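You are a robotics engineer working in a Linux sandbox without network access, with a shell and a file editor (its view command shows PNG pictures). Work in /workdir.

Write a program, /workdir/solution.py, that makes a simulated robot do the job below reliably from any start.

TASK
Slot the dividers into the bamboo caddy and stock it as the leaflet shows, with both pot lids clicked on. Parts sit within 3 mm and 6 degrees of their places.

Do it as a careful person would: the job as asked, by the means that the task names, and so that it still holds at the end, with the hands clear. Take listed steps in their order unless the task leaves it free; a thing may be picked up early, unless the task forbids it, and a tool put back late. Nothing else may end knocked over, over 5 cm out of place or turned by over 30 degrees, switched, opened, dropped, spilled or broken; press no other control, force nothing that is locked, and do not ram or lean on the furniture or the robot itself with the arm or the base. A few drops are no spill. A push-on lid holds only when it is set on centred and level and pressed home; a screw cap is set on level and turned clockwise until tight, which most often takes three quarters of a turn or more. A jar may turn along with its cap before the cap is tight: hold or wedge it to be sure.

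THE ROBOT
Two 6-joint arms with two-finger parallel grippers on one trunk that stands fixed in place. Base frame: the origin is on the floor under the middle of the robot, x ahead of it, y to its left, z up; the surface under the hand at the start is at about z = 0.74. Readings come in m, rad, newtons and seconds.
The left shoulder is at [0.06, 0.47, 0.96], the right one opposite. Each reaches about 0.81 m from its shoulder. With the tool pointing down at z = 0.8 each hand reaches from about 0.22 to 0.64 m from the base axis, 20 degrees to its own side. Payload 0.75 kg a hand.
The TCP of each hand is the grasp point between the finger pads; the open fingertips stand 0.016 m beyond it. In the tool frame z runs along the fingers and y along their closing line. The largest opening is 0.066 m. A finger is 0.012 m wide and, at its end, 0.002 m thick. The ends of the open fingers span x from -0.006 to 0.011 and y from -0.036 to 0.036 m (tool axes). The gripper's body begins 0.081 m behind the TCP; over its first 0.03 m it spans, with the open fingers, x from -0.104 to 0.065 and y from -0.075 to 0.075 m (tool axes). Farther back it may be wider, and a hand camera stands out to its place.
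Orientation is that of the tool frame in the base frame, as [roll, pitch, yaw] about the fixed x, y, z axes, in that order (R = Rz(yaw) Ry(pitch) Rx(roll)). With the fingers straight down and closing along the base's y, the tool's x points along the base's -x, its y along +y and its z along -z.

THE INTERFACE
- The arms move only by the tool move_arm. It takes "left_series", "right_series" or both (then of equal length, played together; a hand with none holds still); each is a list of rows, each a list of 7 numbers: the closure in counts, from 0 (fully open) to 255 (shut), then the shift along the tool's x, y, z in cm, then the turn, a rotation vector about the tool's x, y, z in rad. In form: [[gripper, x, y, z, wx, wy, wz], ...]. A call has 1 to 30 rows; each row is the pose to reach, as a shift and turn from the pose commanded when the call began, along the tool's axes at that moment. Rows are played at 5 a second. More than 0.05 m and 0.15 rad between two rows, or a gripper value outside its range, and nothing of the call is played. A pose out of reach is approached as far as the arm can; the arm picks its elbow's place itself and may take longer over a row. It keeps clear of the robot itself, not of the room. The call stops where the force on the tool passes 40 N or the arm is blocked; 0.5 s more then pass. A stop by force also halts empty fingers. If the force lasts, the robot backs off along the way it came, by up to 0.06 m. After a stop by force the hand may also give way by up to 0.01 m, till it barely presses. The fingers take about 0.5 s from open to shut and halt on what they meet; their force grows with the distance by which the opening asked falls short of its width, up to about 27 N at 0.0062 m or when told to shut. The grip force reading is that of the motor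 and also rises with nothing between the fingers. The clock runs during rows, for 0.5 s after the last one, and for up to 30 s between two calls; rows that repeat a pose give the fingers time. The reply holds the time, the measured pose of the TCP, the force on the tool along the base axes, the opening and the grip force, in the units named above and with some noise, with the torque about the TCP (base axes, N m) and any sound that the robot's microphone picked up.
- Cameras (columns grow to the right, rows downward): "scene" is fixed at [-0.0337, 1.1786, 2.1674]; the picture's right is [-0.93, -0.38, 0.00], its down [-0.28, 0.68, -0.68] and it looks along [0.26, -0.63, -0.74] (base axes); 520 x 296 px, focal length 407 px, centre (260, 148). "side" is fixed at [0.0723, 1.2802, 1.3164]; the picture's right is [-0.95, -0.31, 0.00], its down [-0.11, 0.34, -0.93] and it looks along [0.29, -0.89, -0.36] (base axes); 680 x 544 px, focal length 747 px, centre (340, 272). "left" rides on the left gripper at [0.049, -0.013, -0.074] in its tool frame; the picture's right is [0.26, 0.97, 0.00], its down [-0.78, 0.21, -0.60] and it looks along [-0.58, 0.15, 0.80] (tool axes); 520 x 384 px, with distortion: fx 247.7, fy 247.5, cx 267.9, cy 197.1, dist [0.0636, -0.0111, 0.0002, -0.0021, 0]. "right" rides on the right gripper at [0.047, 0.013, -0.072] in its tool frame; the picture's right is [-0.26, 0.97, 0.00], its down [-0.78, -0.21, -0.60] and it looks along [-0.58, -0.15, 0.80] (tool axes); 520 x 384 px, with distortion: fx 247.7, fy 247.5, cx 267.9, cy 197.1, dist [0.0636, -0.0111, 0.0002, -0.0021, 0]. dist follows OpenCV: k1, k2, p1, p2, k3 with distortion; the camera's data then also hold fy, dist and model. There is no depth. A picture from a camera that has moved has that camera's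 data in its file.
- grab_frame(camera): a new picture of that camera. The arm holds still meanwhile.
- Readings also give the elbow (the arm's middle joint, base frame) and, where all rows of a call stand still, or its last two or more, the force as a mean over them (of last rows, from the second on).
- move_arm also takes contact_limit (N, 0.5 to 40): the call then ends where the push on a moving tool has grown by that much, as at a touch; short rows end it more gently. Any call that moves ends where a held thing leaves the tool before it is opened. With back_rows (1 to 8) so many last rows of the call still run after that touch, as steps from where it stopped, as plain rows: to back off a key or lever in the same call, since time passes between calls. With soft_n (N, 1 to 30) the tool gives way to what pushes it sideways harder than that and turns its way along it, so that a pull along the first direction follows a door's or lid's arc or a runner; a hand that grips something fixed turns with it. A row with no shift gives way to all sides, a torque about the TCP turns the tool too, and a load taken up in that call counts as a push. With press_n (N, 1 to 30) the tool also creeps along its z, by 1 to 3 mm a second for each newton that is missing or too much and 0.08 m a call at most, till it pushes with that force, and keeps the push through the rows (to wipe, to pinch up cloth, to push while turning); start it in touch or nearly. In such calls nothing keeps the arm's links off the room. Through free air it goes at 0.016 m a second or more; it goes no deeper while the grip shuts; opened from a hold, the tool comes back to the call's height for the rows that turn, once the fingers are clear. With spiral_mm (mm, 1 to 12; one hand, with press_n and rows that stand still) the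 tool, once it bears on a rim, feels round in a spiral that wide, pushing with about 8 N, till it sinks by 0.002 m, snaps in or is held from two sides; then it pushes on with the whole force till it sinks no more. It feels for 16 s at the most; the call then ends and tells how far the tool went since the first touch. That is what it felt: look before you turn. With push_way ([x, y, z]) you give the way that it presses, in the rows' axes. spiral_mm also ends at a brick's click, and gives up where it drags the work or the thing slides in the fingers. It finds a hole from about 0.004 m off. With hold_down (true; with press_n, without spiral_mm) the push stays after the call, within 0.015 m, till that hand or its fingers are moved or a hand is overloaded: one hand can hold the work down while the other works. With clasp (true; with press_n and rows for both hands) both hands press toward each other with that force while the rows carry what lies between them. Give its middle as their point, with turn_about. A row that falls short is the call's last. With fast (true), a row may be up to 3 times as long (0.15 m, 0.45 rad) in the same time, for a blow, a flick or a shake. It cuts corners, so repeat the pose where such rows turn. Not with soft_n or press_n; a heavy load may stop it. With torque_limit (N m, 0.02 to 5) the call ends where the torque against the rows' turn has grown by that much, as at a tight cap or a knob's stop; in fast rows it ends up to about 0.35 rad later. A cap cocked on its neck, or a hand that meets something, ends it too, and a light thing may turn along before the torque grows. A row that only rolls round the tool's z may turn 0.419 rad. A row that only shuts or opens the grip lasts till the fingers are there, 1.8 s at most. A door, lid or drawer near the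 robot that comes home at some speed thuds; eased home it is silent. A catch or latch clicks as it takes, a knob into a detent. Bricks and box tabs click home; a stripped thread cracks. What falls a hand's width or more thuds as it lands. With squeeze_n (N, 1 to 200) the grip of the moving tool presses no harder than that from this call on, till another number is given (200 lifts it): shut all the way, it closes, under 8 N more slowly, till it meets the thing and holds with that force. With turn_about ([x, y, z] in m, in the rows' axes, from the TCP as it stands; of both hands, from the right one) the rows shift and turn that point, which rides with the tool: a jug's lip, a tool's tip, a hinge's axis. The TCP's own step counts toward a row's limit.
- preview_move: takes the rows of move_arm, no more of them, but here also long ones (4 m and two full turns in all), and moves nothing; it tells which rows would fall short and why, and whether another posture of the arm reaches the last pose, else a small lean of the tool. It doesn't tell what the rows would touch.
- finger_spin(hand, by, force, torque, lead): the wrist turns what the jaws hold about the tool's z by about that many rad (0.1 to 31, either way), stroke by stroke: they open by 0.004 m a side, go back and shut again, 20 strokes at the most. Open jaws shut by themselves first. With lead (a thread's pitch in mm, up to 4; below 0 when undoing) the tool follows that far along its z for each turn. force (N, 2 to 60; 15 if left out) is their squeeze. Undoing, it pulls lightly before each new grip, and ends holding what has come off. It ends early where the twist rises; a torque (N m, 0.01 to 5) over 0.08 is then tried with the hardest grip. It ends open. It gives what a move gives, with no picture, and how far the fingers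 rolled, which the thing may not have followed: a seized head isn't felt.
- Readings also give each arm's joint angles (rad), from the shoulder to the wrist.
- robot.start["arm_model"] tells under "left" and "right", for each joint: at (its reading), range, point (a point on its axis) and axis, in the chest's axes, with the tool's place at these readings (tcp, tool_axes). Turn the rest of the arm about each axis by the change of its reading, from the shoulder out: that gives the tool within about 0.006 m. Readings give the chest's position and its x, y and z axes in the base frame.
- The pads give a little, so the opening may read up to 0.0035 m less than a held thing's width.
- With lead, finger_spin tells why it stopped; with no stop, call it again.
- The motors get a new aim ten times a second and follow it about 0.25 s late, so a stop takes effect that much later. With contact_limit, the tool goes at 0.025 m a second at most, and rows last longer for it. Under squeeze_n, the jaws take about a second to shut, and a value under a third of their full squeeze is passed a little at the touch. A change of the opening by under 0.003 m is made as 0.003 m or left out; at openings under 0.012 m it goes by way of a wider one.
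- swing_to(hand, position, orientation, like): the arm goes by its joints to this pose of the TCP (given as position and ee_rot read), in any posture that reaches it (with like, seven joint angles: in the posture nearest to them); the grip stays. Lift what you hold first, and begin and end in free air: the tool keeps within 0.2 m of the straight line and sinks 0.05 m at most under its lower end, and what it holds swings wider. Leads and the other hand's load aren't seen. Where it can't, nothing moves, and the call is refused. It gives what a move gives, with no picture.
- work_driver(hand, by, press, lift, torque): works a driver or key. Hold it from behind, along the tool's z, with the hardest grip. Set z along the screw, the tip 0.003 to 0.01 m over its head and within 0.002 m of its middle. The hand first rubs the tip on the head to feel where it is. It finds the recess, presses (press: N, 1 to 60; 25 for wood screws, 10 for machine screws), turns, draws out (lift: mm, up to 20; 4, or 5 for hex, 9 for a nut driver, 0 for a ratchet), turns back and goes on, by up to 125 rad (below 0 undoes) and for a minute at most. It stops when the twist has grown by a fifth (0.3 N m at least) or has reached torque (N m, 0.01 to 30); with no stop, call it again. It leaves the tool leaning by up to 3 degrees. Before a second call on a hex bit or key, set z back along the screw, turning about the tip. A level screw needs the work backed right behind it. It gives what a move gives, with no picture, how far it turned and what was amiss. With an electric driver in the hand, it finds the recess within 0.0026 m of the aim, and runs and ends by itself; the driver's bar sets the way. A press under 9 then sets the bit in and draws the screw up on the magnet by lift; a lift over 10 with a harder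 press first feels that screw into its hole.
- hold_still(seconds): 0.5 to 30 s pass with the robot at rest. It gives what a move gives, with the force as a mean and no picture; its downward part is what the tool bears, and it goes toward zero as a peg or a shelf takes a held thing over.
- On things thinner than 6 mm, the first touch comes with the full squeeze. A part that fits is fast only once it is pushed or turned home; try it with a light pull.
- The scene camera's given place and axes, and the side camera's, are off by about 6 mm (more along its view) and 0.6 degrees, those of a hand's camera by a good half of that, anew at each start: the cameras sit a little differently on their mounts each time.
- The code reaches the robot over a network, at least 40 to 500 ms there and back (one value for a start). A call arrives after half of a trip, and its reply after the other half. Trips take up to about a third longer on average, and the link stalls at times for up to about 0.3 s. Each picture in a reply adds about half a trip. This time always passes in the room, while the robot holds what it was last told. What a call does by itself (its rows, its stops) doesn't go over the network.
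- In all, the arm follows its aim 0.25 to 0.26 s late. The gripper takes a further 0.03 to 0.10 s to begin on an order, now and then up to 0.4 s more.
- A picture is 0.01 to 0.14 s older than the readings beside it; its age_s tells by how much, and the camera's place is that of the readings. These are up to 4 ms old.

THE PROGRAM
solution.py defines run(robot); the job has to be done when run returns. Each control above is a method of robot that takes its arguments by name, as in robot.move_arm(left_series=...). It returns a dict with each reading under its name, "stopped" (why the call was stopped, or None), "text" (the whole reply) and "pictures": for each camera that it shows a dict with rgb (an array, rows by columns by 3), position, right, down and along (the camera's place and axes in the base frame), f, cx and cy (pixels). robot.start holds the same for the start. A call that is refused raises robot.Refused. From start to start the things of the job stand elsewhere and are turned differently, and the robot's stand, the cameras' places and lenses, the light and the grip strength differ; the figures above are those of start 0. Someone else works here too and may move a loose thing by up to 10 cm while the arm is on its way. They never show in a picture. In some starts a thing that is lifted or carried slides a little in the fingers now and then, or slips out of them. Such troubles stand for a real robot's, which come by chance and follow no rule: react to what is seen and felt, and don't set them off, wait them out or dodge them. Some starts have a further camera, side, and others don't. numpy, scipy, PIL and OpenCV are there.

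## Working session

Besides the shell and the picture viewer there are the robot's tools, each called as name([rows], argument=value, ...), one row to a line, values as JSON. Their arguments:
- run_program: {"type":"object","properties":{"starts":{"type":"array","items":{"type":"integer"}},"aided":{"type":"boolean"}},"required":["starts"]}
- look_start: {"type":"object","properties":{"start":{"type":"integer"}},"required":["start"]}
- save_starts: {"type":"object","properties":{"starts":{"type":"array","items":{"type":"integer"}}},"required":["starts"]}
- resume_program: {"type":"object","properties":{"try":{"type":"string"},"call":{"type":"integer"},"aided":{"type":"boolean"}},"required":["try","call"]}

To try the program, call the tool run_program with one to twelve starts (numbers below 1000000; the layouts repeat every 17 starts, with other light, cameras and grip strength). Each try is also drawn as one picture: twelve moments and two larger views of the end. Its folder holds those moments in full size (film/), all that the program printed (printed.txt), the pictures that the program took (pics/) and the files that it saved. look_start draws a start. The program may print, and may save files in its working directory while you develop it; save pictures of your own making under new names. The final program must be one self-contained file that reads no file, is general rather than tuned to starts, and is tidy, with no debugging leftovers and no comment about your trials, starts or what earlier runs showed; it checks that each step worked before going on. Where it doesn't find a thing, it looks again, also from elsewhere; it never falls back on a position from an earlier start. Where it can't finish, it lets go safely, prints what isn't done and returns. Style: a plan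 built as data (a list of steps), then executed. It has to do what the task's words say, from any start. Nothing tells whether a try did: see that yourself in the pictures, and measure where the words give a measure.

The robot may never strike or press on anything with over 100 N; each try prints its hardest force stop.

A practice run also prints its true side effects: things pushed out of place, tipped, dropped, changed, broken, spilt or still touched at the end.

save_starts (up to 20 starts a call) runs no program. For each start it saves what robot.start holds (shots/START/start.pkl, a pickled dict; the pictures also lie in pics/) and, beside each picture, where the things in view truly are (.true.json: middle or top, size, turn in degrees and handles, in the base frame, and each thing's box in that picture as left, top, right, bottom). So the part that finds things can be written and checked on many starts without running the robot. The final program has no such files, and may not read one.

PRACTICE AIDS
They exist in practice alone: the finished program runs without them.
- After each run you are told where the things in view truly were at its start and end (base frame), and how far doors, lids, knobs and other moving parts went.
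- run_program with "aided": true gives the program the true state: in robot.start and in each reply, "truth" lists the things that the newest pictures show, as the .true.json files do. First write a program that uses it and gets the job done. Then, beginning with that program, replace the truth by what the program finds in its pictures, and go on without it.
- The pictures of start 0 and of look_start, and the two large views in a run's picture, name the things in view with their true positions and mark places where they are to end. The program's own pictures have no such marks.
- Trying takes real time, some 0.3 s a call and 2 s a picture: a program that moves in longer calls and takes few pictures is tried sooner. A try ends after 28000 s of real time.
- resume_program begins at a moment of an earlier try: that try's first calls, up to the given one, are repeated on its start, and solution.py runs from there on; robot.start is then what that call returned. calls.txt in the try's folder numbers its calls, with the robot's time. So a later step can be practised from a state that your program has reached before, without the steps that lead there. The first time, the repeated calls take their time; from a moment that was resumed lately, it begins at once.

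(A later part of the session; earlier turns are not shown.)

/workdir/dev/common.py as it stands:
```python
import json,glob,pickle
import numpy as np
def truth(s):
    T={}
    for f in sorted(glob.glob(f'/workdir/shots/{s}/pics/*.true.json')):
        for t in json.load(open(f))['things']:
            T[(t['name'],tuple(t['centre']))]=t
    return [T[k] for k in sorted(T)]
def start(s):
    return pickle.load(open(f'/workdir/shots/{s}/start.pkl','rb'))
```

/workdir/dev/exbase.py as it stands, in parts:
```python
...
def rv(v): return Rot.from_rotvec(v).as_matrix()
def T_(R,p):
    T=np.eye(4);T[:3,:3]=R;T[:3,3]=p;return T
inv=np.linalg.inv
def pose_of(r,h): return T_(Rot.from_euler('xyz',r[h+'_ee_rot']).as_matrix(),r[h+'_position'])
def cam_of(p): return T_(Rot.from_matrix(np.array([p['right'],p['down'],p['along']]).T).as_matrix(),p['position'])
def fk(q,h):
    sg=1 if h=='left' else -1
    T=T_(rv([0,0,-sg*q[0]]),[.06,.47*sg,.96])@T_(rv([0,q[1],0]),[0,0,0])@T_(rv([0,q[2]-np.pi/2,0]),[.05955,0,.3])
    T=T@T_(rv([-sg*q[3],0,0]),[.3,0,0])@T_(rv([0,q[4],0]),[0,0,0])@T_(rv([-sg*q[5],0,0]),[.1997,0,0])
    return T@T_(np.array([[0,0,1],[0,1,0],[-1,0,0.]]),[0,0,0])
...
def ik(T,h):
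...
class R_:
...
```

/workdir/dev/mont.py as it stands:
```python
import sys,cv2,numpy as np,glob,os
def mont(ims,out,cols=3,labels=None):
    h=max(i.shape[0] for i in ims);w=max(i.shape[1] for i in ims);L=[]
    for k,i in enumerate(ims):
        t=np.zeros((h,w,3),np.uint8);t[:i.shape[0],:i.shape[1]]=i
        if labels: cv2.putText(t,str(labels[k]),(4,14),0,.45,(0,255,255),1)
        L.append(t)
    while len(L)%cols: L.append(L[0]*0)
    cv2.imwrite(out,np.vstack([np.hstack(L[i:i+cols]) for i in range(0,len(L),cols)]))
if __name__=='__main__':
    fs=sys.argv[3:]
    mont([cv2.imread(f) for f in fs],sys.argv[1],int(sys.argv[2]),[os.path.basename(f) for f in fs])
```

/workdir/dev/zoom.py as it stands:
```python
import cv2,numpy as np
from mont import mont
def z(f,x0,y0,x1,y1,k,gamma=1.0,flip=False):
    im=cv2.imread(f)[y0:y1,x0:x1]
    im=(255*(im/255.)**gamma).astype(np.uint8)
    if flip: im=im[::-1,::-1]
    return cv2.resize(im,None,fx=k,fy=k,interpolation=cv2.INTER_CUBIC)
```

View /workdir/pics/a.png

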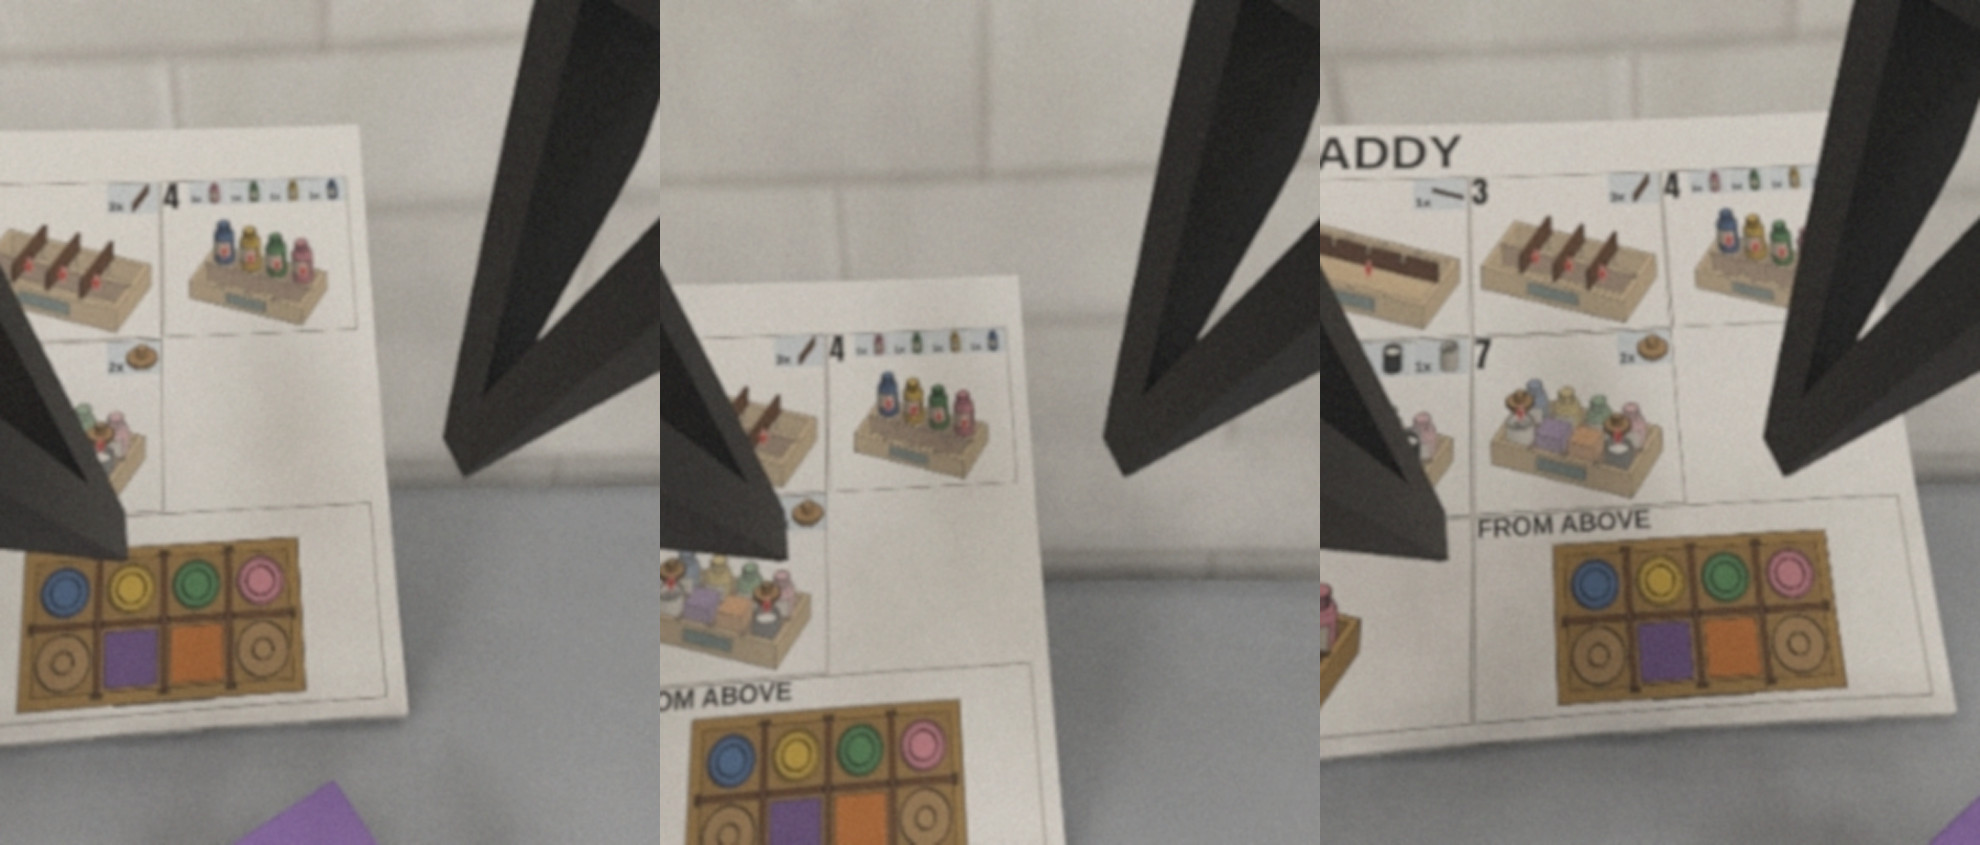

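View /workdir/pics/b.png

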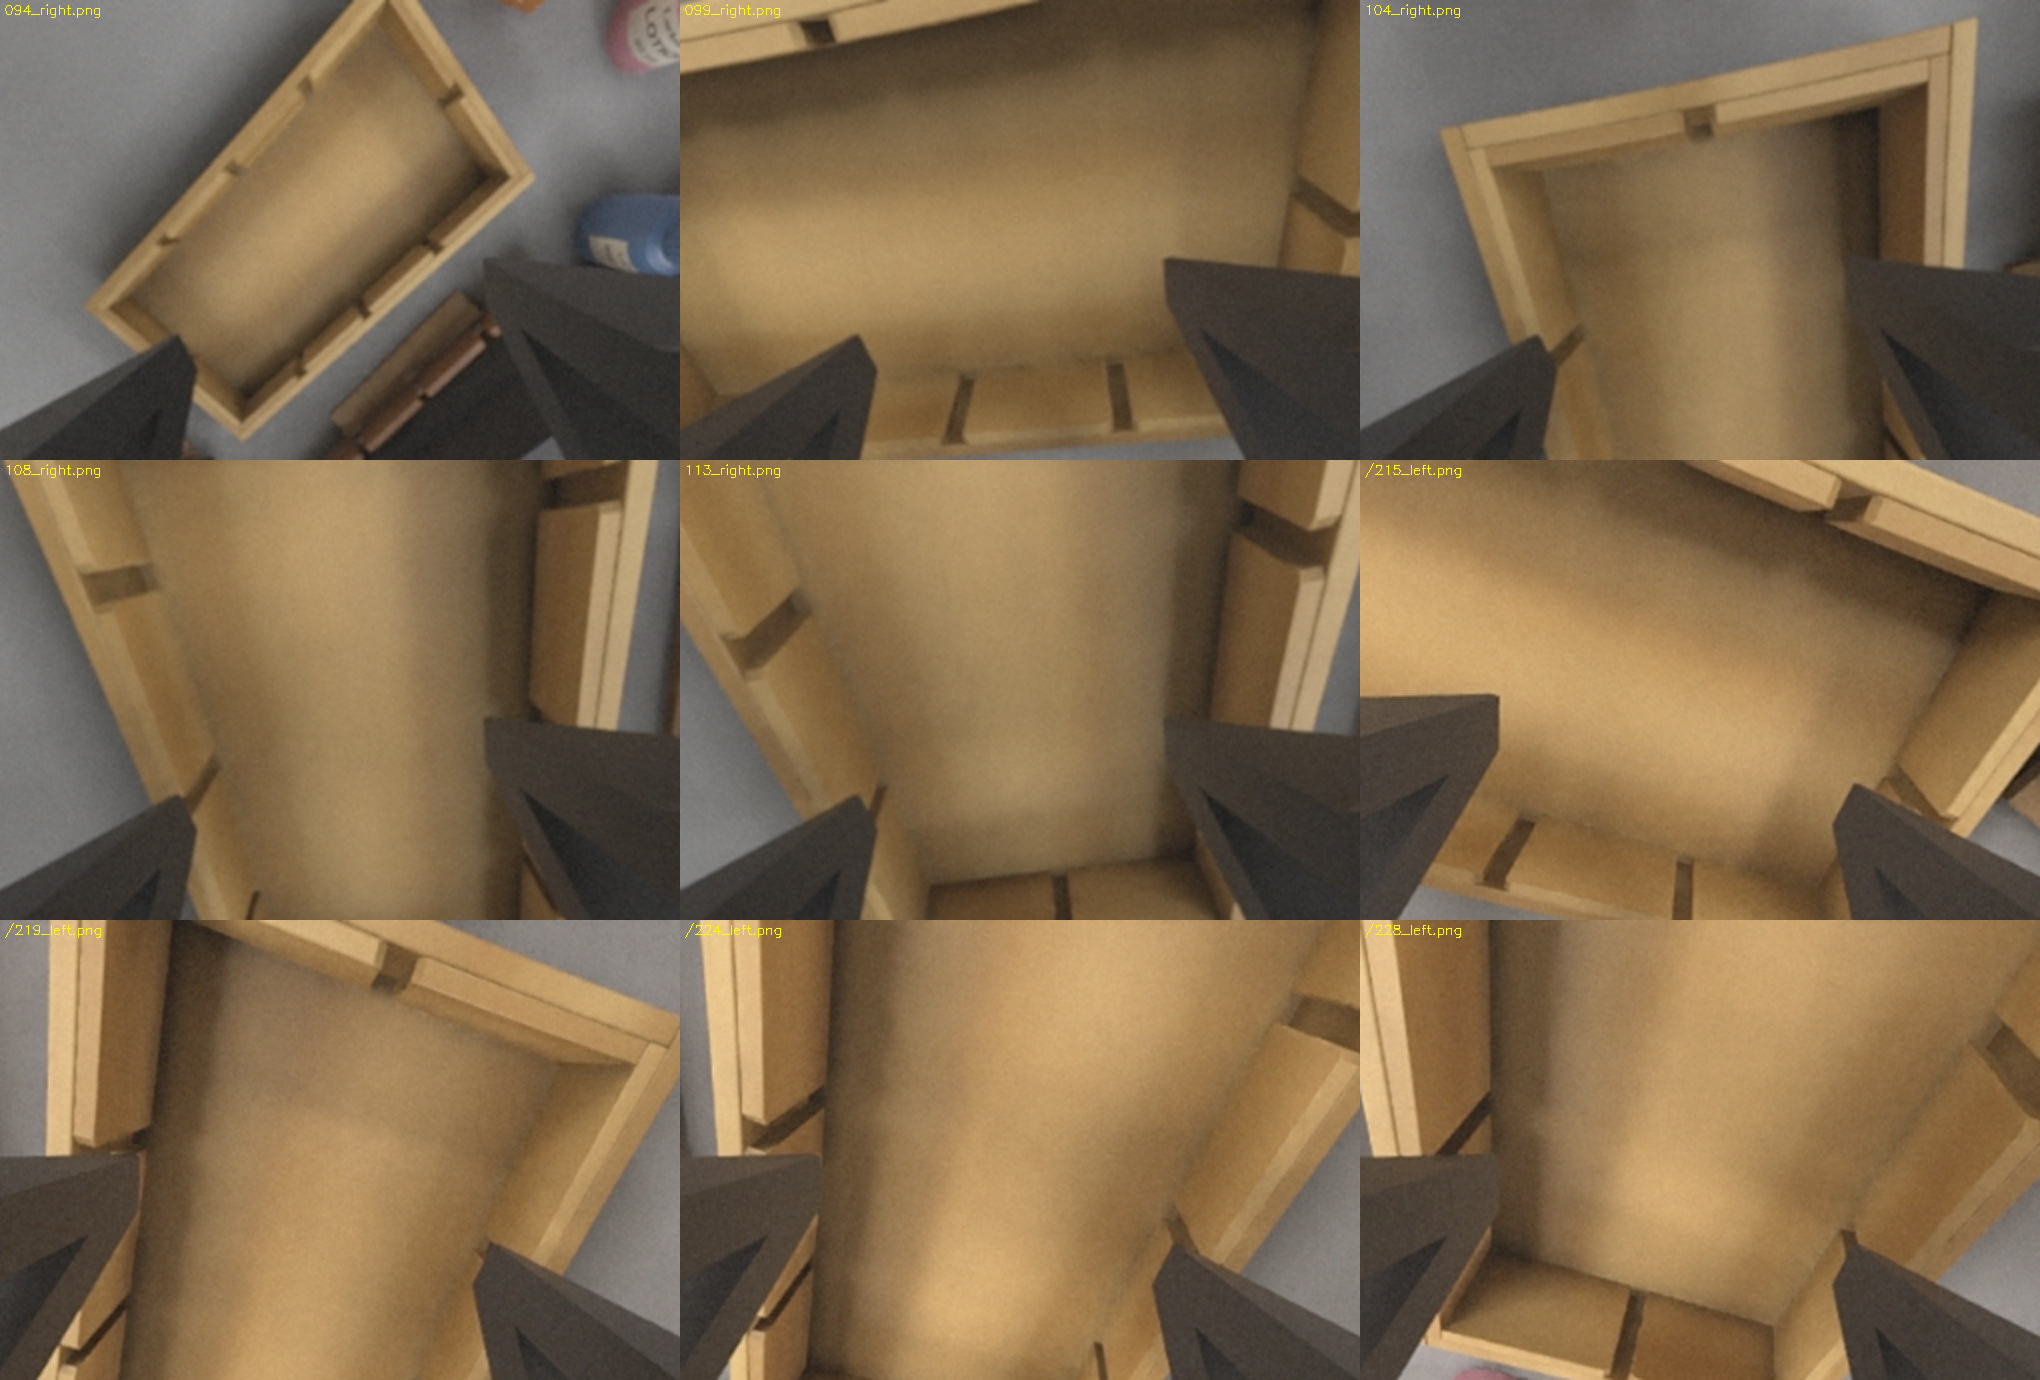

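```bash
cd /workdir
cat > dev/vis0.py <<'E'
import numpy as np, cv2, pickle
from scipy.spatial import ConvexHull
from scipy.ndimage import map_coordinates, gaussian_filter1d
exec(open('/workdir/dev/exbase.py').read().split('class R_')[0])
def proj(p,P):
    x=P[...,0]/P[...,2];y=P[...,1]/P[...,2];k1,k2,p1,p2,k3=p.get('dist',np.zeros(5));r=x*x+y*y;g=1+r*(k1+r*(k2+r*k3))
    return np.stack([p['f']*(x*g+2*p1*x*y+p2*(r+2*x*x))+p['cx']-.5,p.get('fy',p['f'])*(y*g+p1*(r+2*y*y)+2*p2*x*y)+p['cy']-.5],-1)
def ap(T,P): return P@T[:3,:3].T+T[:3,3]
def ex(d): return T_(rv(d[3:]),d[:3])
def lg(T): return np.r_[T[:3,3],Rot.from_matrix(T[:3,:3]).as_rotvec()]
def box_outline(sz,eye,step=.003):
    h=np.array(sz)/2;P=[];D=[];N=[]
    for a in range(3):
        b,c=(a+1)%3,(a+2)%3
        for sb in(-1,1):
            for sc in(-1,1):
                fb=sb*eye[b]>h[b];fc=sc*eye[c]>h[c]
                if fb==fc: continue
                for t in np.arange(-h[a]+step,h[a]-step/2,step):
                    p=np.zeros(3);p[a]=t;p[b]=sb*h[b];p[c]=sc*h[c];n=np.zeros(3);n[b]=sb;n[c]=sc
                    P.append(p);D.append(np.eye(3)[a]);N.append(n)
    return np.array(P),np.array(D),np.array(N)
def chroma(p):
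    im=p['rgb'].astype(np.float32);s=im.sum(2)+1
    m=(np.abs(im[...,0]-im[...,2])/s<.06)&(s>200)
    w=np.median(im[m],0);im=im/w
    return im[...,0]-im[...,2],im
def fit_box(p,T,sz,fmask,Ls=(30,20,10,5,3,3)):
    ch,im=chroma(p);H,W=ch.shape
    for L in Ls:
        P,D,N=box_outline(sz,inv(T)[:3,3]);Pc=ap(T,P);u=proj(p,Pc)
        t=proj(p,ap(T,P+1e-4*D))-u;t/=np.linalg.norm(t,axis=1)[:,None];n=np.c_[-t[:,1],t[:,0]]
        n*=np.sign(((proj(p,ap(T,P+1e-4*N))-u)*n).sum(1))[:,None]
        s=np.arange(-L-3,L+3.01,.5);G=u[:,None]+s[None,:,None]*n[:,None]
        f=lambda a:np.mean([map_coordinates(a,[G[...,1]+k*t[:,1:2],G[...,0]+k*t[:,0:1]],order=1,mode='nearest') for k in(-1,0,1)],0)
        pr=f(ch);d=-gaussian_filter1d(pr,1.5,axis=1,order=1);out=np.roll(pr,-6,1)
        bad=f(fmask.astype(np.float32))>0
        sc=d*(np.abs(out)<.12)*(~bad);sc[:,:6]=0;sc[:,-6:]=0;k=sc.argmax(1).clip(1,len(s)-2);i=np.arange(len(k))
        a,b,c=d[i,k-1],d[i,k],d[i,k+1];off=s[k]+.5*np.clip((a-c)/(2*(a-2*b+c)-1e-9),-1,1)
        ok=(sc[i,k]>.015)&(u[:,0]>3)&(u[:,0]<W-4)&(u[:,1]>3)&(u[:,1]<H-4)&(Pc[:,2]>.03)&(np.abs(Pc[:,:2]/Pc[:,2:]).max(1)<1.3)
        J=np.stack([((proj(p,ap(ex(1e-5*e)@T,P))-u)*n).sum(1)/1e-5 for e in np.eye(6)],1)[ok];r=off[ok];x=np.zeros(6)
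        for it in range(10):
            w=1/(1+((r-J@x)/(L/8))**2);A=J.T@(J*w[:,None])+np.diag([1e4]*3+[1e2]*3);x=np.linalg.solve(A,J.T@(w*r))
        T=ex(x)@T
    res=r-J@x
    return T,res,(u+off[:,None]*n)[ok],np.sqrt(np.diag(inv(A)))*.3
def views(log):
    out=[];last=None
    for n,k,r,c in log:
        if 'time' in r: last=r
        if n=='grab_frame': out.append((k['camera'],r['pictures'][k['camera']],last,c))
    return out
E
cd dev; cat > c1.py <<'E'
from vis0 import *
from mont import mont
V=views(pickle.load(open('../runs/004_start2/log.pkl','rb')))
W=T_(rv([0,0,np.pi/2]),[.327,-.036,.762]);res=[];ims=[]
for h in('right','left'):
    vs=[v for v in V if v[0]==h];vs=vs[3:] if h=='right' else vs
    mx=np.percentile([v[1]['rgb'].max(2) for v in vs[:22]],80,axis=0);fm=cv2.dilate((mx<75).astype(np.uint8),np.ones((7,7)))
    for _,p,r,c in vs[:22]:
        C=cam_of(p);T,e,pts,sd=fit_box(p,inv(C)@W,[.217,.116,.044],fm)
        Ct=W@inv(T);q=np.array(r[h+'_joint angles'])[[0,1,3,4,5,6]]
        dR=Rot.from_matrix(Ct[:3,:3]@C[:3,:3].T).as_rotvec()
        print(h,len(e),'%.2f'%np.median(np.abs(e)),q.round(2),((Ct-C)[:3,3]*1000).round(1),np.degrees(dR).round(2),np.degrees(sd[3:]).round(2))
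        res.append((h,q,C,Ct,sd,r,c[h],len(e),np.median(np.abs(e))))
        im=p['rgb'][...,::-1].copy()
        for a in pts: cv2.circle(im,(int(round(a[0])),int(round(a[1]))),1,(0,0,255),-1)
        ims.append(im[:260])
pickle.dump(res,open('c1.pkl','wb'));mont(ims[::4],'../pics/a.png',4)
E
python3 c1.py
```

```text
right 0 nan [ 0.94  0.82  0.88 -0.47  1.05  0.92] [ 0. -0. -0.] [ 0.  0. -0.] [1.72 1.72 1.72]
right 182 0.13 [ 1.32  0.23  1.87 -0.51  0.85  1.24] [-6.5 -5.2 -1.3] [-4.28 -4.71  3.95] [0.1  0.08 0.04]
right 149 0.07 [0.97 0.47 1.17 0.08 1.4  2.48] [4.3 2.5 4.7] [-3.12 -0.33  4.31] [0.17 0.21 0.12]
right 155 0.07 [1.03 0.63 0.83 0.04 1.67 2.03] [3.7 2.6 5.4] [-3.27 -0.06  3.74] [0.17 0.18 0.13]
right 181 0.20 [ 0.73  0.6   1.04  0.28  1.61 -1.77] [10.5 -1.9  7.4] [-2.78 -0.2   4.71] [0.15 0.13 0.1 ]
right 168 0.08 [ 0.97  0.13  1.86  0.09  0.88 -0.26] [ 8.7 -8.   7.8] [-3.66 -0.34  5.21] [0.21 0.15 0.2 ]
right 218 0.14 [ 1.09  0.84  0.37 -0.13  2.09 -0.69] [ 2.8 -1.3 12.1] [-3.86  0.    2.25] [0.16 0.19 0.09]
right 218 0.09 [ 1.    0.37  1.13  0.01  1.66 -0.4 ] [ 2.8 -0.9 11.6] [-4.24 -1.03  3.69] [0.16 0.17 0.11]
right 205 0.13 [ 0.92  0.51  1.1   0.06  1.55 -1.53] [-0.2  0.8 14.2] [-3.86 -2.36  4.19] [0.1  0.18 0.1 ]
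right 224 0.17 [ 0.78  0.49  1.05  0.18  1.65 -1.56] [ 5.  -2.8 11.1] [-3.23 -1.06  4.2 ] [0.14 0.23 0.16]
right 225 0.12 [ 1.11  0.43  1.14 -0.03  1.58  0.71] [ 5.8 -0.8 11.7] [-3.9   0.01  3.72] [0.15 0.12 0.07]
right 222 0.07 [ 0.66  0.26  1.54  0.35  1.31 -1.39] [ 6.8 -5.4  8.9] [-3.06 -0.82  5.26] [0.09 0.14 0.14]
right 165 0.07 [0.86 0.56 0.86 0.26 1.7  1.71] [7.5 0.2 3.6] [-2.78  0.49  4.09] [0.2 0.2 0.1]
right 168 0.16 [ 1.32  0.7   0.95 -0.35  1.61  1.85] [-11.7  -2.8   3.4] [-3.39 -3.07  3.24] [0.16 0.13 0.08]
right 235 0.11 [ 0.86  0.22  1.46  0.13  1.38 -0.83] [ 6.9 -6.5  9.7] [-3.52 -0.74  4.53] [0.1  0.15 0.12]
right 150 0.05 [0.89 0.28 1.46 0.19 1.18 2.42] [4.2 3.3 3.6] [-3.33 -0.38  4.9 ] [0.17 0.28 0.11]
right 154 0.06 [1.03 0.67 0.75 0.03 1.71 2.33] [3.5 2.5 5.3] [-3.15 -0.28  3.57] [0.18 0.17 0.13]
right 206 0.17 [ 0.74  0.61  0.84  0.21  1.78 -1.73] [12.4 -1.   7.7] [-3.13  0.29  4.08] [0.17 0.16 0.11]
right 175 0.09 [ 0.86  0.24  1.74  0.22  0.98 -0.79] [ 8.  -6.7  8.8] [-3.42 -0.34  5.43] [0.07 0.17 0.19]
right 159 0.05 [0.75 0.43 1.12 0.37 1.54 1.75] [ 4.7 -0.2  2.3] [-2.5  -0.02  4.63] [0.24 0.3  0.12]
right 178 0.06 [ 1.04  0.57  1.05 -0.06  1.58 -0.86] [ 6.1 -3.4 13.1] [-3.65 -0.76  3.87] [0.12 0.19 0.1 ]
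right 173 0.12 [0.87 0.7  0.82 0.25 1.72 1.29] [ 6.  -0.6  4.8] [-2.68  0.75  4.23] [0.18 0.16 0.08]
left 147 0.06 [ 0.94  0.65  0.92  0.16  1.52 -1.22] [ 0.3 -2.6 -3.3] [-2.29  1.68  2.21] [0.13 0.15 0.15]
left 157 0.08 [ 1.09  0.65  1.02  0.    1.43 -0.04] [-1.6 -3.  -3.9] [-1.48  0.95  2.35] [0.16 0.09 0.07]
left 130 0.07 [1.04 0.64 1.03 0.07 1.33 2.75] [-2.9  5.1 -0.3] [-2.97  2.3   2.27] [0.17 0.24 0.09]
left 205 0.14 [ 1.17  0.45  1.28 -0.08  1.27  0.41] [10.5 -3.6  4.3] [-1.11  4.23  2.65] [0.2  0.11 0.1 ]
left 233 0.12 [ 1.44  0.56  1.04 -0.36  1.49  1.39] [-13.7   4.9 -13.2] [-1.6   0.04  1.59] [0.11 0.12 0.06]
left 175 0.08 [ 1.1   0.8   0.62 -0.    1.74  0.07] [-2.1 -2.3 -4.5] [-1.3   0.84  1.59] [0.17 0.11 0.06]
left 161 0.10 [ 1.13  0.96  0.47 -0.04  1.74  1.52] [-2.4  6.6 -2.5] [-2.09  1.52  1.56] [0.12 0.1  0.05]
left 214 0.12 [ 1.28  0.48  1.36 -0.26  1.16  0.96] [-7.1  0.6 -6.4] [-1.55  0.55  2.61] [0.1  0.1  0.05]
left 179 0.08 [0.91 0.68 0.72 0.29 1.63 2.01] [8.  6.2 0.2] [-2.68  4.06  1.63] [0.17 0.19 0.07]
left 229 0.25 [ 1.3   0.77  0.67 -0.22  1.68  1.39] [-7.6 12.3 -4.4] [-2.95  1.16  0.98] [0.17 0.12 0.07]
left 163 0.06 [ 0.7   0.2   1.72  0.51  1.05 -1.26] [ 3.8 -3.2  0.8] [-2.1  1.5  3.5] [0.1  0.11 0.24]
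left 184 0.13 [ 1.1   0.43  1.29 -0.01  1.25  0.05] [14.1 -2.5  2.2] [-1.62  4.64  2.42] [0.14 0.18 0.15]
left 153 0.09 [ 1.1   0.74  0.9  -0.01  1.48  0.14] [-2.7 -1.  -5.1] [-1.66  0.52  2.16] [0.16 0.1  0.06]
left 214 0.14 [ 1.38  0.36  1.66 -0.49  0.92  1.17] [ -6.6   1.5 -10.9] [-1.43  0.32  2.86] [0.11 0.09 0.04]
left 162 0.05 [0.88 0.46 1.33 0.37 1.13 2.08] [1.  5.4 1.5] [-2.87  2.37  2.75] [0.12 0.34 0.06]
left 185 0.13 [1.04 0.77 0.46 0.06 1.75 2.79] [ 1.9  6.7 -2.3] [-3.07  3.39  0.97] [0.2  0.25 0.1 ]
left 224 0.14 [ 1.4   0.68  0.9  -0.33  1.56  1.42] [-11.3   5.5 -10.8] [-1.7   0.17  1.58] [0.11 0.12 0.06]
left 156 0.08 [ 1.1   0.45  1.5  -0.02  0.95  0.08] [12.4 -2.8  3.3] [-1.57  4.8   3.23] [0.18 0.15 0.17]
left 211 0.20 [ 1.17  0.23  1.6  -0.09  1.03  0.28] [-5.8 -4.6 -0.9] [-1.11  1.12  2.96] [0.2 0.1 0.1]
left 166 0.07 [ 1.01  0.32  1.57  0.13  0.98 -0.42] [-0.2 -3.7 -1.5] [-1.86  1.27  3.09] [0.12 0.07 0.09]
left 129 1.06 [ 0.68  0.65  1.02  0.48  1.51 -1.65] [ 30.2  29.4 -19.2] [-7.74  3.5  -0.53] [0.26 0.15 0.21]
left 143 0.06 [ 1.04  0.75  0.83  0.04  1.55 -0.91] [ 2.  -1.7 -4.1] [-2.07  2.1   2.04] [0.12 0.14 0.11]
numpy/_core/fromnumeric.py:3860: RuntimeWarning: Mean of empty slice.
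  return _methods._mean(a, axis=axis, dtype=dtype,
numpy/_core/_methods.py:144: RuntimeWarning: invalid value encountered in scalar divide
  ret = ret.dtype.type(ret / rcount)
```

```bash
cd /workdir/dev; cat > c2.py <<'E'
from vis0 import *
from scipy.optimize import least_squares
res=pickle.load(open('c1.pkl','rb'))
def frames(q,h):
    sg=1 if h=='left' else -1
    A=[T_(rv([0,0,-sg*q[0]]),[.06,.47*sg,.96]),T_(rv([0,q[1],0]),[0,0,0]),T_(rv([0,q[2]-np.pi/2,0]),[.05955,0,.3]),T_(rv([-sg*q[3],0,0]),[.2,0,0]),T_(rv([0,q[4],0]),[.1,0,0]),T_(rv([-sg*q[5],0,0]),[.069744,0,0])]
    ax=[[0,0,-sg],[0,1,0],[0,1,0],[-sg,0,0],[0,1,0],[-sg,0,0]];T=np.eye(4);F=[]
    for a in A: T=T@a;F.append(T)
    return F,[f[:3,:3]@a for f,a in zip(F,ax)]
def grav(q,h):
    F,ax=frames(q,h);T=fk(q,h)
    ms=[(.8,ap(F[1],np.array([.02,0,.226]))),(.79,ap(F[2],np.array([.106,0,0]))),(.32,ap(F[3],np.array([.051,0,0]))),(.41,ap(F[4],np.array([.047,0,.01]))),(.6,ap(T,np.array([-.022,0,-.09])))]
    return np.array([sum(ax[j]@np.cross(p-F[j][:3,3],[0,0,-9.81*m]) for m,p in ms[max(0,j-1):]) for j in range(6)])
if __name__=='__main__':
  for h in('right','left'):
    D=[r for r in res if r[0]==h and r[7]>50 and r[8]<.3]
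    D=[(ik(pose_of(r[5],h),h),inv(pose_of(r[5],h))@r[2],r[3],r[5],ik(r[6],h)) for r in D]
    X=D[0][1];print('X spread',np.std([lg(inv(X)@d[1]) for d in D],0))
    # true joints given mount correction
    def dq(x): return np.array([ik(d[2]@inv(X@ex(x)),h)-d[0] for d in D])
    G=np.array([grav(d[0],h) for d in D])
    def f(x):
        e=dq(x[:6])-x[6:12]-G*x[12:18];return np.r_[(e/np.array([.003,.003,.003,.02,.003,.003])).ravel(),x[:3]/.003,x[3:6]/.005,x[12:]/.05]
    s=least_squares(f,np.zeros(18),loss='soft_l1');print(h,'mount',s.x[:6],'off',np.degrees(s.x[6:12]),'comp',s.x[12:])
    e=np.degrees(dq(s.x[:6]))
    for i,(a,g,d) in enumerate(zip(e,G,D)): print(a.round(2),g[1:].round(2),np.degrees(d[4]-d[0]).round(1),np.sign(d[0]-D[i-1][0]))
E
python3 c2.py
```

```text
X spread [0.0002 0.0001 0.0002 0.0021 0.0009 0.0011]Traceback (most recent call last):
  File "/workdir/dev/c2.py", line 24, in <module>
    s=least_squares(f,np.zeros(18),loss='soft_l1');print(h,'mount',s.x[:6],'off',np.degrees(s.x[6:12]),'comp',s.x[12:])
    return func(*args, **kwargs)
    vector_fun = VectorFunction(
        fun_wrapped,
    ...<6 lines>...
        workers=workers
    )
    self._update_fun()
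    ~~~~~~~~~~~~~~~~^^
    self.f = self.fun_wrapped(xp_copy(self.x))
             ~~~~~~~~~~~~~~~~^^^^^^^^^^^^^^^^^
    return np.atleast_1d(self.fun(x))
                         ~~~~~~~~^^^
    return self.f(x, *self.args, **self.kwargs)
           ~~~~~~^^^^^^^^^^^^^^^^^^^^^^^^^^^^^^
  File "/workdir/dev/c2.py", line 23, in f
    e=dq(x[:6])-x[6:12]-G*x[12:18];return np.r_[(e/np.array([.003,.003,.003,.02,.003,.003])).ravel(),x[:3]/.003,x[3:6]/.005,x[12:]/.05]
      ~~^^^^^^^
  File "/workdir/dev/c2.py", line 20, in dq
    def dq(x): return np.array([ik(d[2]@inv(X@ex(x)),h)-d[0] for d in D])
                                ~~~~~~~~~~~~~~~~~~~~~~~^~~~~
TypeError: unsupported operand type(s) for -: 'NoneType' and 'float'
```

```bash
cd /workdir/dev; sed -i 's/^res=pickle/LO[:]=-9;HI[:]=9\nres=pickle/' c2.py; python3 - <<'E'
import re
s=open('c2.py').read()
s=s.replace("def dq(x): return np.array([ik(d[2]@inv(X@ex(x)),h)-d[0] for d in D])","def dq(x): return np.array([nik(d[2]@inv(X@ex(x)),h,d[0])-d[0] for d in D])")
s=s.replace("if __name__","""def jac(q,h):
    F,ax=frames(q,h);p=fk(q,h)[:3,3]
    return np.array([np.r_[np.cross(a,p-f[:3,3]),a] for f,a in zip(F,ax)]).T
def nik(T,h,q):
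    for i in range(4):
        A=fk(q,h);q=q+np.linalg.solve(jac(q,h),np.r_[T[:3,3]-A[:3,3],Rot.from_matrix(T[:3,:3]@A[:3,:3].T).as_rotvec()])
    return q
if __name__""")
s=s.replace("for r in D]\n","for r in D];D=[d for d in D if d[0][2]>.55]\n")
open('c2.py','w').write(s)
E
python3 c2.py
```

```text
X spread [0.0002 0.0001 0.0002 0.0021 0.0009 0.0011]
right mount [ 0.003   0.0111 -0.0188 -0.0057 -0.0015 -0.0015] off [ 0.2729  4.5683 -0.3026 -2.5235  1.372  -3.7346] comp [-0.     -0.0045 -0.0023 -0.0016  0.0251  0.0136]
[ 0.62  2.41  0.73 -6.25 -0.1   0.01] [ 7.43  4.24  0.33  0.17 -0.  ] [ 0.2 -2.1 -0.1 -0.1 -0.   0.1] [ 1. -1.  1. -1. -1. -1.]
[ 0.15  2.31 -1.17 -1.99  1.33 -3.87] [ 9.47  4.59  0.01  0.02 -0.  ] [-0.1 -0.2 -1.   0.1  0.5  0.2] [-1.  1. -1.  1.  1.  1.]
[ 0.05  2.01 -0.91 -1.85  1.57 -3.84] [10.41  4.54  0.08 -0.01 -0.  ] [ 0.2 -0.4 -0.6 -0.2  0.1 -0.1] [ 1.  1. -1. -1.  1. -1.]
[ 0.69  2.71 -1.88 -3.02  2.09 -3.42] [10.2   4.5  -0.35 -0.07  0.01] [-0.1 -2.7  0.2  0.3 -0.3 -0.4] [-1. -1.  1.  1. -1. -1.]
[-0.98  3.41 -1.77 -0.93  1.89 -5.86] [ 6.97  4.59 -0.08  0.38  0.  ] [ 0.4 -2.   0.  -0.4 -0.2  0.7] [ 1. -1.  1. -1. -1.  1.]
[ 0.41  1.89 -0.23 -3.17  1.68 -3.45] [ 8.89  4.72 -0.06  0.15  0.  ] [-0.1 -2.3 -0.1  0.2 -0.   0.4] [ 1.  1. -1. -1.  1. -1.]
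[ 1.48  1.18  0.32 -4.54  0.67 -2.41] [ 9.72  4.61 -0.18  0.03  0.  ] [-0.2 -0.3 -0.8  0.3 -0.1 -0.5] [-1.  1. -1.  1. -1. -1.]
[ 0.9   1.26  0.43 -3.62  0.69 -3.3 ] [ 9.59  4.58 -0.27  0.    0.01] [-0.1 -2.5 -0.7  0.2  0.2 -0.1] [-1. -1. -1.  1.  1. -1.]
[-0.6   2.17 -1.38 -1.65  2.57 -4.45] [ 9.34  4.72  0.11  0.13 -0.  ] [ 0.1 -2.5  0.1 -0.3 -0.2  0.2] [ 1. -1.  1. -1. -1.  1.]
[ 1.    2.39 -1.01 -3.24  1.41 -3.31] [ 7.99  4.57 -0.38  0.08  0.01] [-0.1 -2.1 -0.2  0.1 -0.1 -0.1] [-1. -1.  1.  1. -1. -1.]
[-0.04  2.43 -1.18 -1.4   1.98 -3.87] [10.04  4.57 -0.09  0.04 -0.  ] [ 0.2 -0.2 -0.9 -0.2  0.4  0.1] [ 1.  1. -1. -1.  1.  1.]
[ 1.04 -1.45  5.62 -3.96 -2.43 -1.08] [10.71  4.49  0.4  -0.09 -0.  ] [ 0.1 -0.5  0.2 -0.3 -0.4  0.2] [ 1.  1.  1. -1. -1.  1.]
[ 0.05  2.05 -0.19 -2.63  1.17 -4.08] [ 7.88  4.75 -0.2   0.19  0.  ] [-0.1 -2.1 -0.1  0.2 -0.  -0.2] [-1. -1.  1.  1. -1. -1.]
[ 0.41  2.99 -1.88 -1.96  1.7  -3.85] [ 8.2   4.63 -0.07  0.12 -0.  ] [ 0.1 -0.4 -0.2  0.1 -0.1  0.3] [ 1.  1.  1.  1. -1.  1.]
[ 0.12  1.63 -0.28 -2.02  1.   -3.61] [10.57  4.49  0.07 -0.04 -0.  ] [ 0.1 -0.3 -0.8 -0.2  0.3 -0.2] [ 1.  1. -1. -1.  1. -1.]
[ 0.37  3.51 -3.2  -2.85  3.06 -3.65] [10.21  4.49 -0.29 -0.05  0.01] [-0.  -2.6 -0.2  0.1 -0.  -0.3] [-1. -1.  1.  1.  1. -1.]
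[-0.05  3.27 -1.98 -2.08  2.28 -4.35] [ 7.75  4.51 -0.21  0.27  0.  ] [ 0.1 -2.2  0.1  0.3 -0.2  0.3] [ 1. -1.  1.  1. -1.  1.]
[ 0.54  2.07 -0.45 -1.75  1.32 -3.8 ] [ 9.26  4.64 -0.18  0.06 -0.  ] [-0.1 -0.5 -0.5  0.1 -0.   0.2] [-1.  1. -1.  1.  1.  1.]
[-0.21  1.56 -0.08 -2.89  1.37 -4.01] [10.15  4.65 -0.05  0.07  0.  ] [ 0.1 -0.3 -0.7 -0.2  0.1 -0.2] [ 1.  1. -1. -1.  1. -1.]
[ 0.05  2.23 -1.01 -1.47  2.17 -3.79] [10.79  4.58 -0.09  0.   -0.  ] [-0.1 -0.3 -0.8  0.2  0.2  0. ] [-1.  1. -1.  1.  1.  1.]
X spread [0.0001 0.0002 0.0001 0.0017 0.001  0.0009]
left mount [ 0.0038 -0.0014  0.0094 -0.0077 -0.0089 -0.0054] off [-0.0447  0.5017 16.5516  1.9168 -3.0392  2.2747] comp [-0.     -0.0028 -0.0577 -0.032   0.2539 -0.0169]
[-0.77 -1.56  1.72  1.94 -1.45  1.35] [10.68  4.7  -0.25  0.12  0.  ] [-0.1 -0.5 -0.6  0.3  0.1 -0.3] [-1. -1.  1.  1. -1. -1.]
[ 0.32 -0.89  0.68  1.09 -0.13  2.62] [10.72  4.77 -0.01  0.21  0.  ] [ 0.2 -1.8 -0.  -0.1 -0.3  0.2] [ 1. -1.  1. -1. -1.  1.]
[-1.09 -1.93  2.45  4.07 -2.65  0.61] [10.51  4.59 -0.01  0.03 -0.  ] [-0.1 -2.6 -0.3  0.1 -0.3  0.1] [-1. -1.  1.  1. -1.  1.]
[-1.61  1.24 -3.97  4.42  4.09  0.41] [ 9.54  4.79  0.11  0.27 -0.  ] [ 0.1 -2.6  0.3  0.1 -0.5 -0.2] [ 1. -1.  1. -1. -1. -1.]
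[ 2.05 -1.4   3.64  0.57 -1.94  4.85] [10.12  4.69  0.41  0.1  -0.  ] [ 0.1 -0.3 -0.9 -0.2  0.4  0.1] [ 1.  1. -1. -1.  1.  1.]
[ 0.44 -1.    1.14  1.11 -0.35  2.31] [11.42  4.68  0.01  0.15 -0.  ] [-0.1 -0.6 -0.4  0.2 -0.1 -0. ] [-1.  1. -1.  1.  1. -1.]
[ 1.29 -0.95  1.5   0.76 -0.43  4.14] [ 9.59  4.67  0.28  0.22 -0.  ] [ 0.2 -2.5  0.1 -0.3 -0.4 -0.2] [ 1. -1.  1. -1. -1.  1.]
[-2.31  1.48 -2.93  5.75  1.6   1.  ] [10.72  4.59 -0.12  0.08 -0.  ] [-0.1 -0.3 -0.8  0.2  0.1  0.3] [-1.  1. -1.  1.  1.  1.]
[ 0.44 -5.47  9.57  2.51 -5.85  3.03] [11.19  4.62  0.31  0.08 -0.  ] [ 0.2 -0.6 -0.3 -0.3 -0.  -0.2] [ 1.  1. -1. -1.  1. -1.]
[-1.27 -1.17  0.46  1.74 -0.27  1.92] [ 7.52  4.57 -0.41  0.16  0.  ] [-0.2 -2.2  0.3  0.5 -0.5 -0.5] [-1. -1.  1.  1. -1. -1.]
[-2.24  1.26 -3.61  4.7   3.73 -0.12] [9.45 4.83 0.01 0.31 0.  ] [ 0.3 -0.2 -0.9 -0.2  0.4  0.4] [ 1.  1. -1. -1.  1.  1.]
[ 0.41 -1.49  2.04  1.03 -1.16  2.52] [11.19  4.76  0.02  0.19 -0.  ] [-0.1 -0.4 -0.8  0.1  0.2  0.2] [-1.  1. -1. -1.  1.  1.]
[ 1.73 -0.28  1.56 -0.36 -0.    5.59] [ 8.55  4.45  0.35  0.2  -0.  ] [ 0.2 -2.3 -0.1 -0.2 -0.1  0.3] [ 1. -1.  1. -1. -1.  1.]
[-1.46 -1.17  1.21  4.79 -0.97 -0.23] [ 9.45  4.63 -0.17  0.13 -0.  ] [-0.  -0.4 -0.6  0.   0.1  0.4] [-1.  1. -1.  1.  1.  1.]
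[ 1.5  -1.75  3.91  1.08 -2.33  4.17] [10.78  4.64  0.39  0.05 -0.01] [ 0.1 -2.6 -0.3 -0.1 -0.1 -0.2] [ 1.  1. -1. -1.  1. -1.]
[-2.11  0.51 -2.71  5.25  3.65 -0.52] [ 9.38  4.62  0.02  0.36 -0.  ] [-0.1 -2.6  0.1  0.  -0.5 -0.1] [-1. -1.  1.  1. -1. -1.]
[ 1.32 -0.78 -0.06  0.16  1.17  4.55] [ 7.98  4.81  0.09  0.38 -0.  ] [ 0.1 -2.3  0.1 -0.2 -0.1  0.1] [ 1. -1.  1. -1.  1.  1.]
[-0.01 -1.33  0.91  0.8  -0.35  3.12] [ 8.6   4.73 -0.13  0.37  0.  ] [-0.  -0.2 -0.9 -0.1 -0.1  0.4] [-1.  1. -1.  1. -1. -1.]
[-0.77 -1.19  1.12  2.1  -0.57  1.38] [11.19  4.71 -0.14  0.13  0.  ] [ 0.2 -0.5 -0.7 -0.2  0.2  0.3] [ 1.  1. -1. -1.  1. -1.]
```

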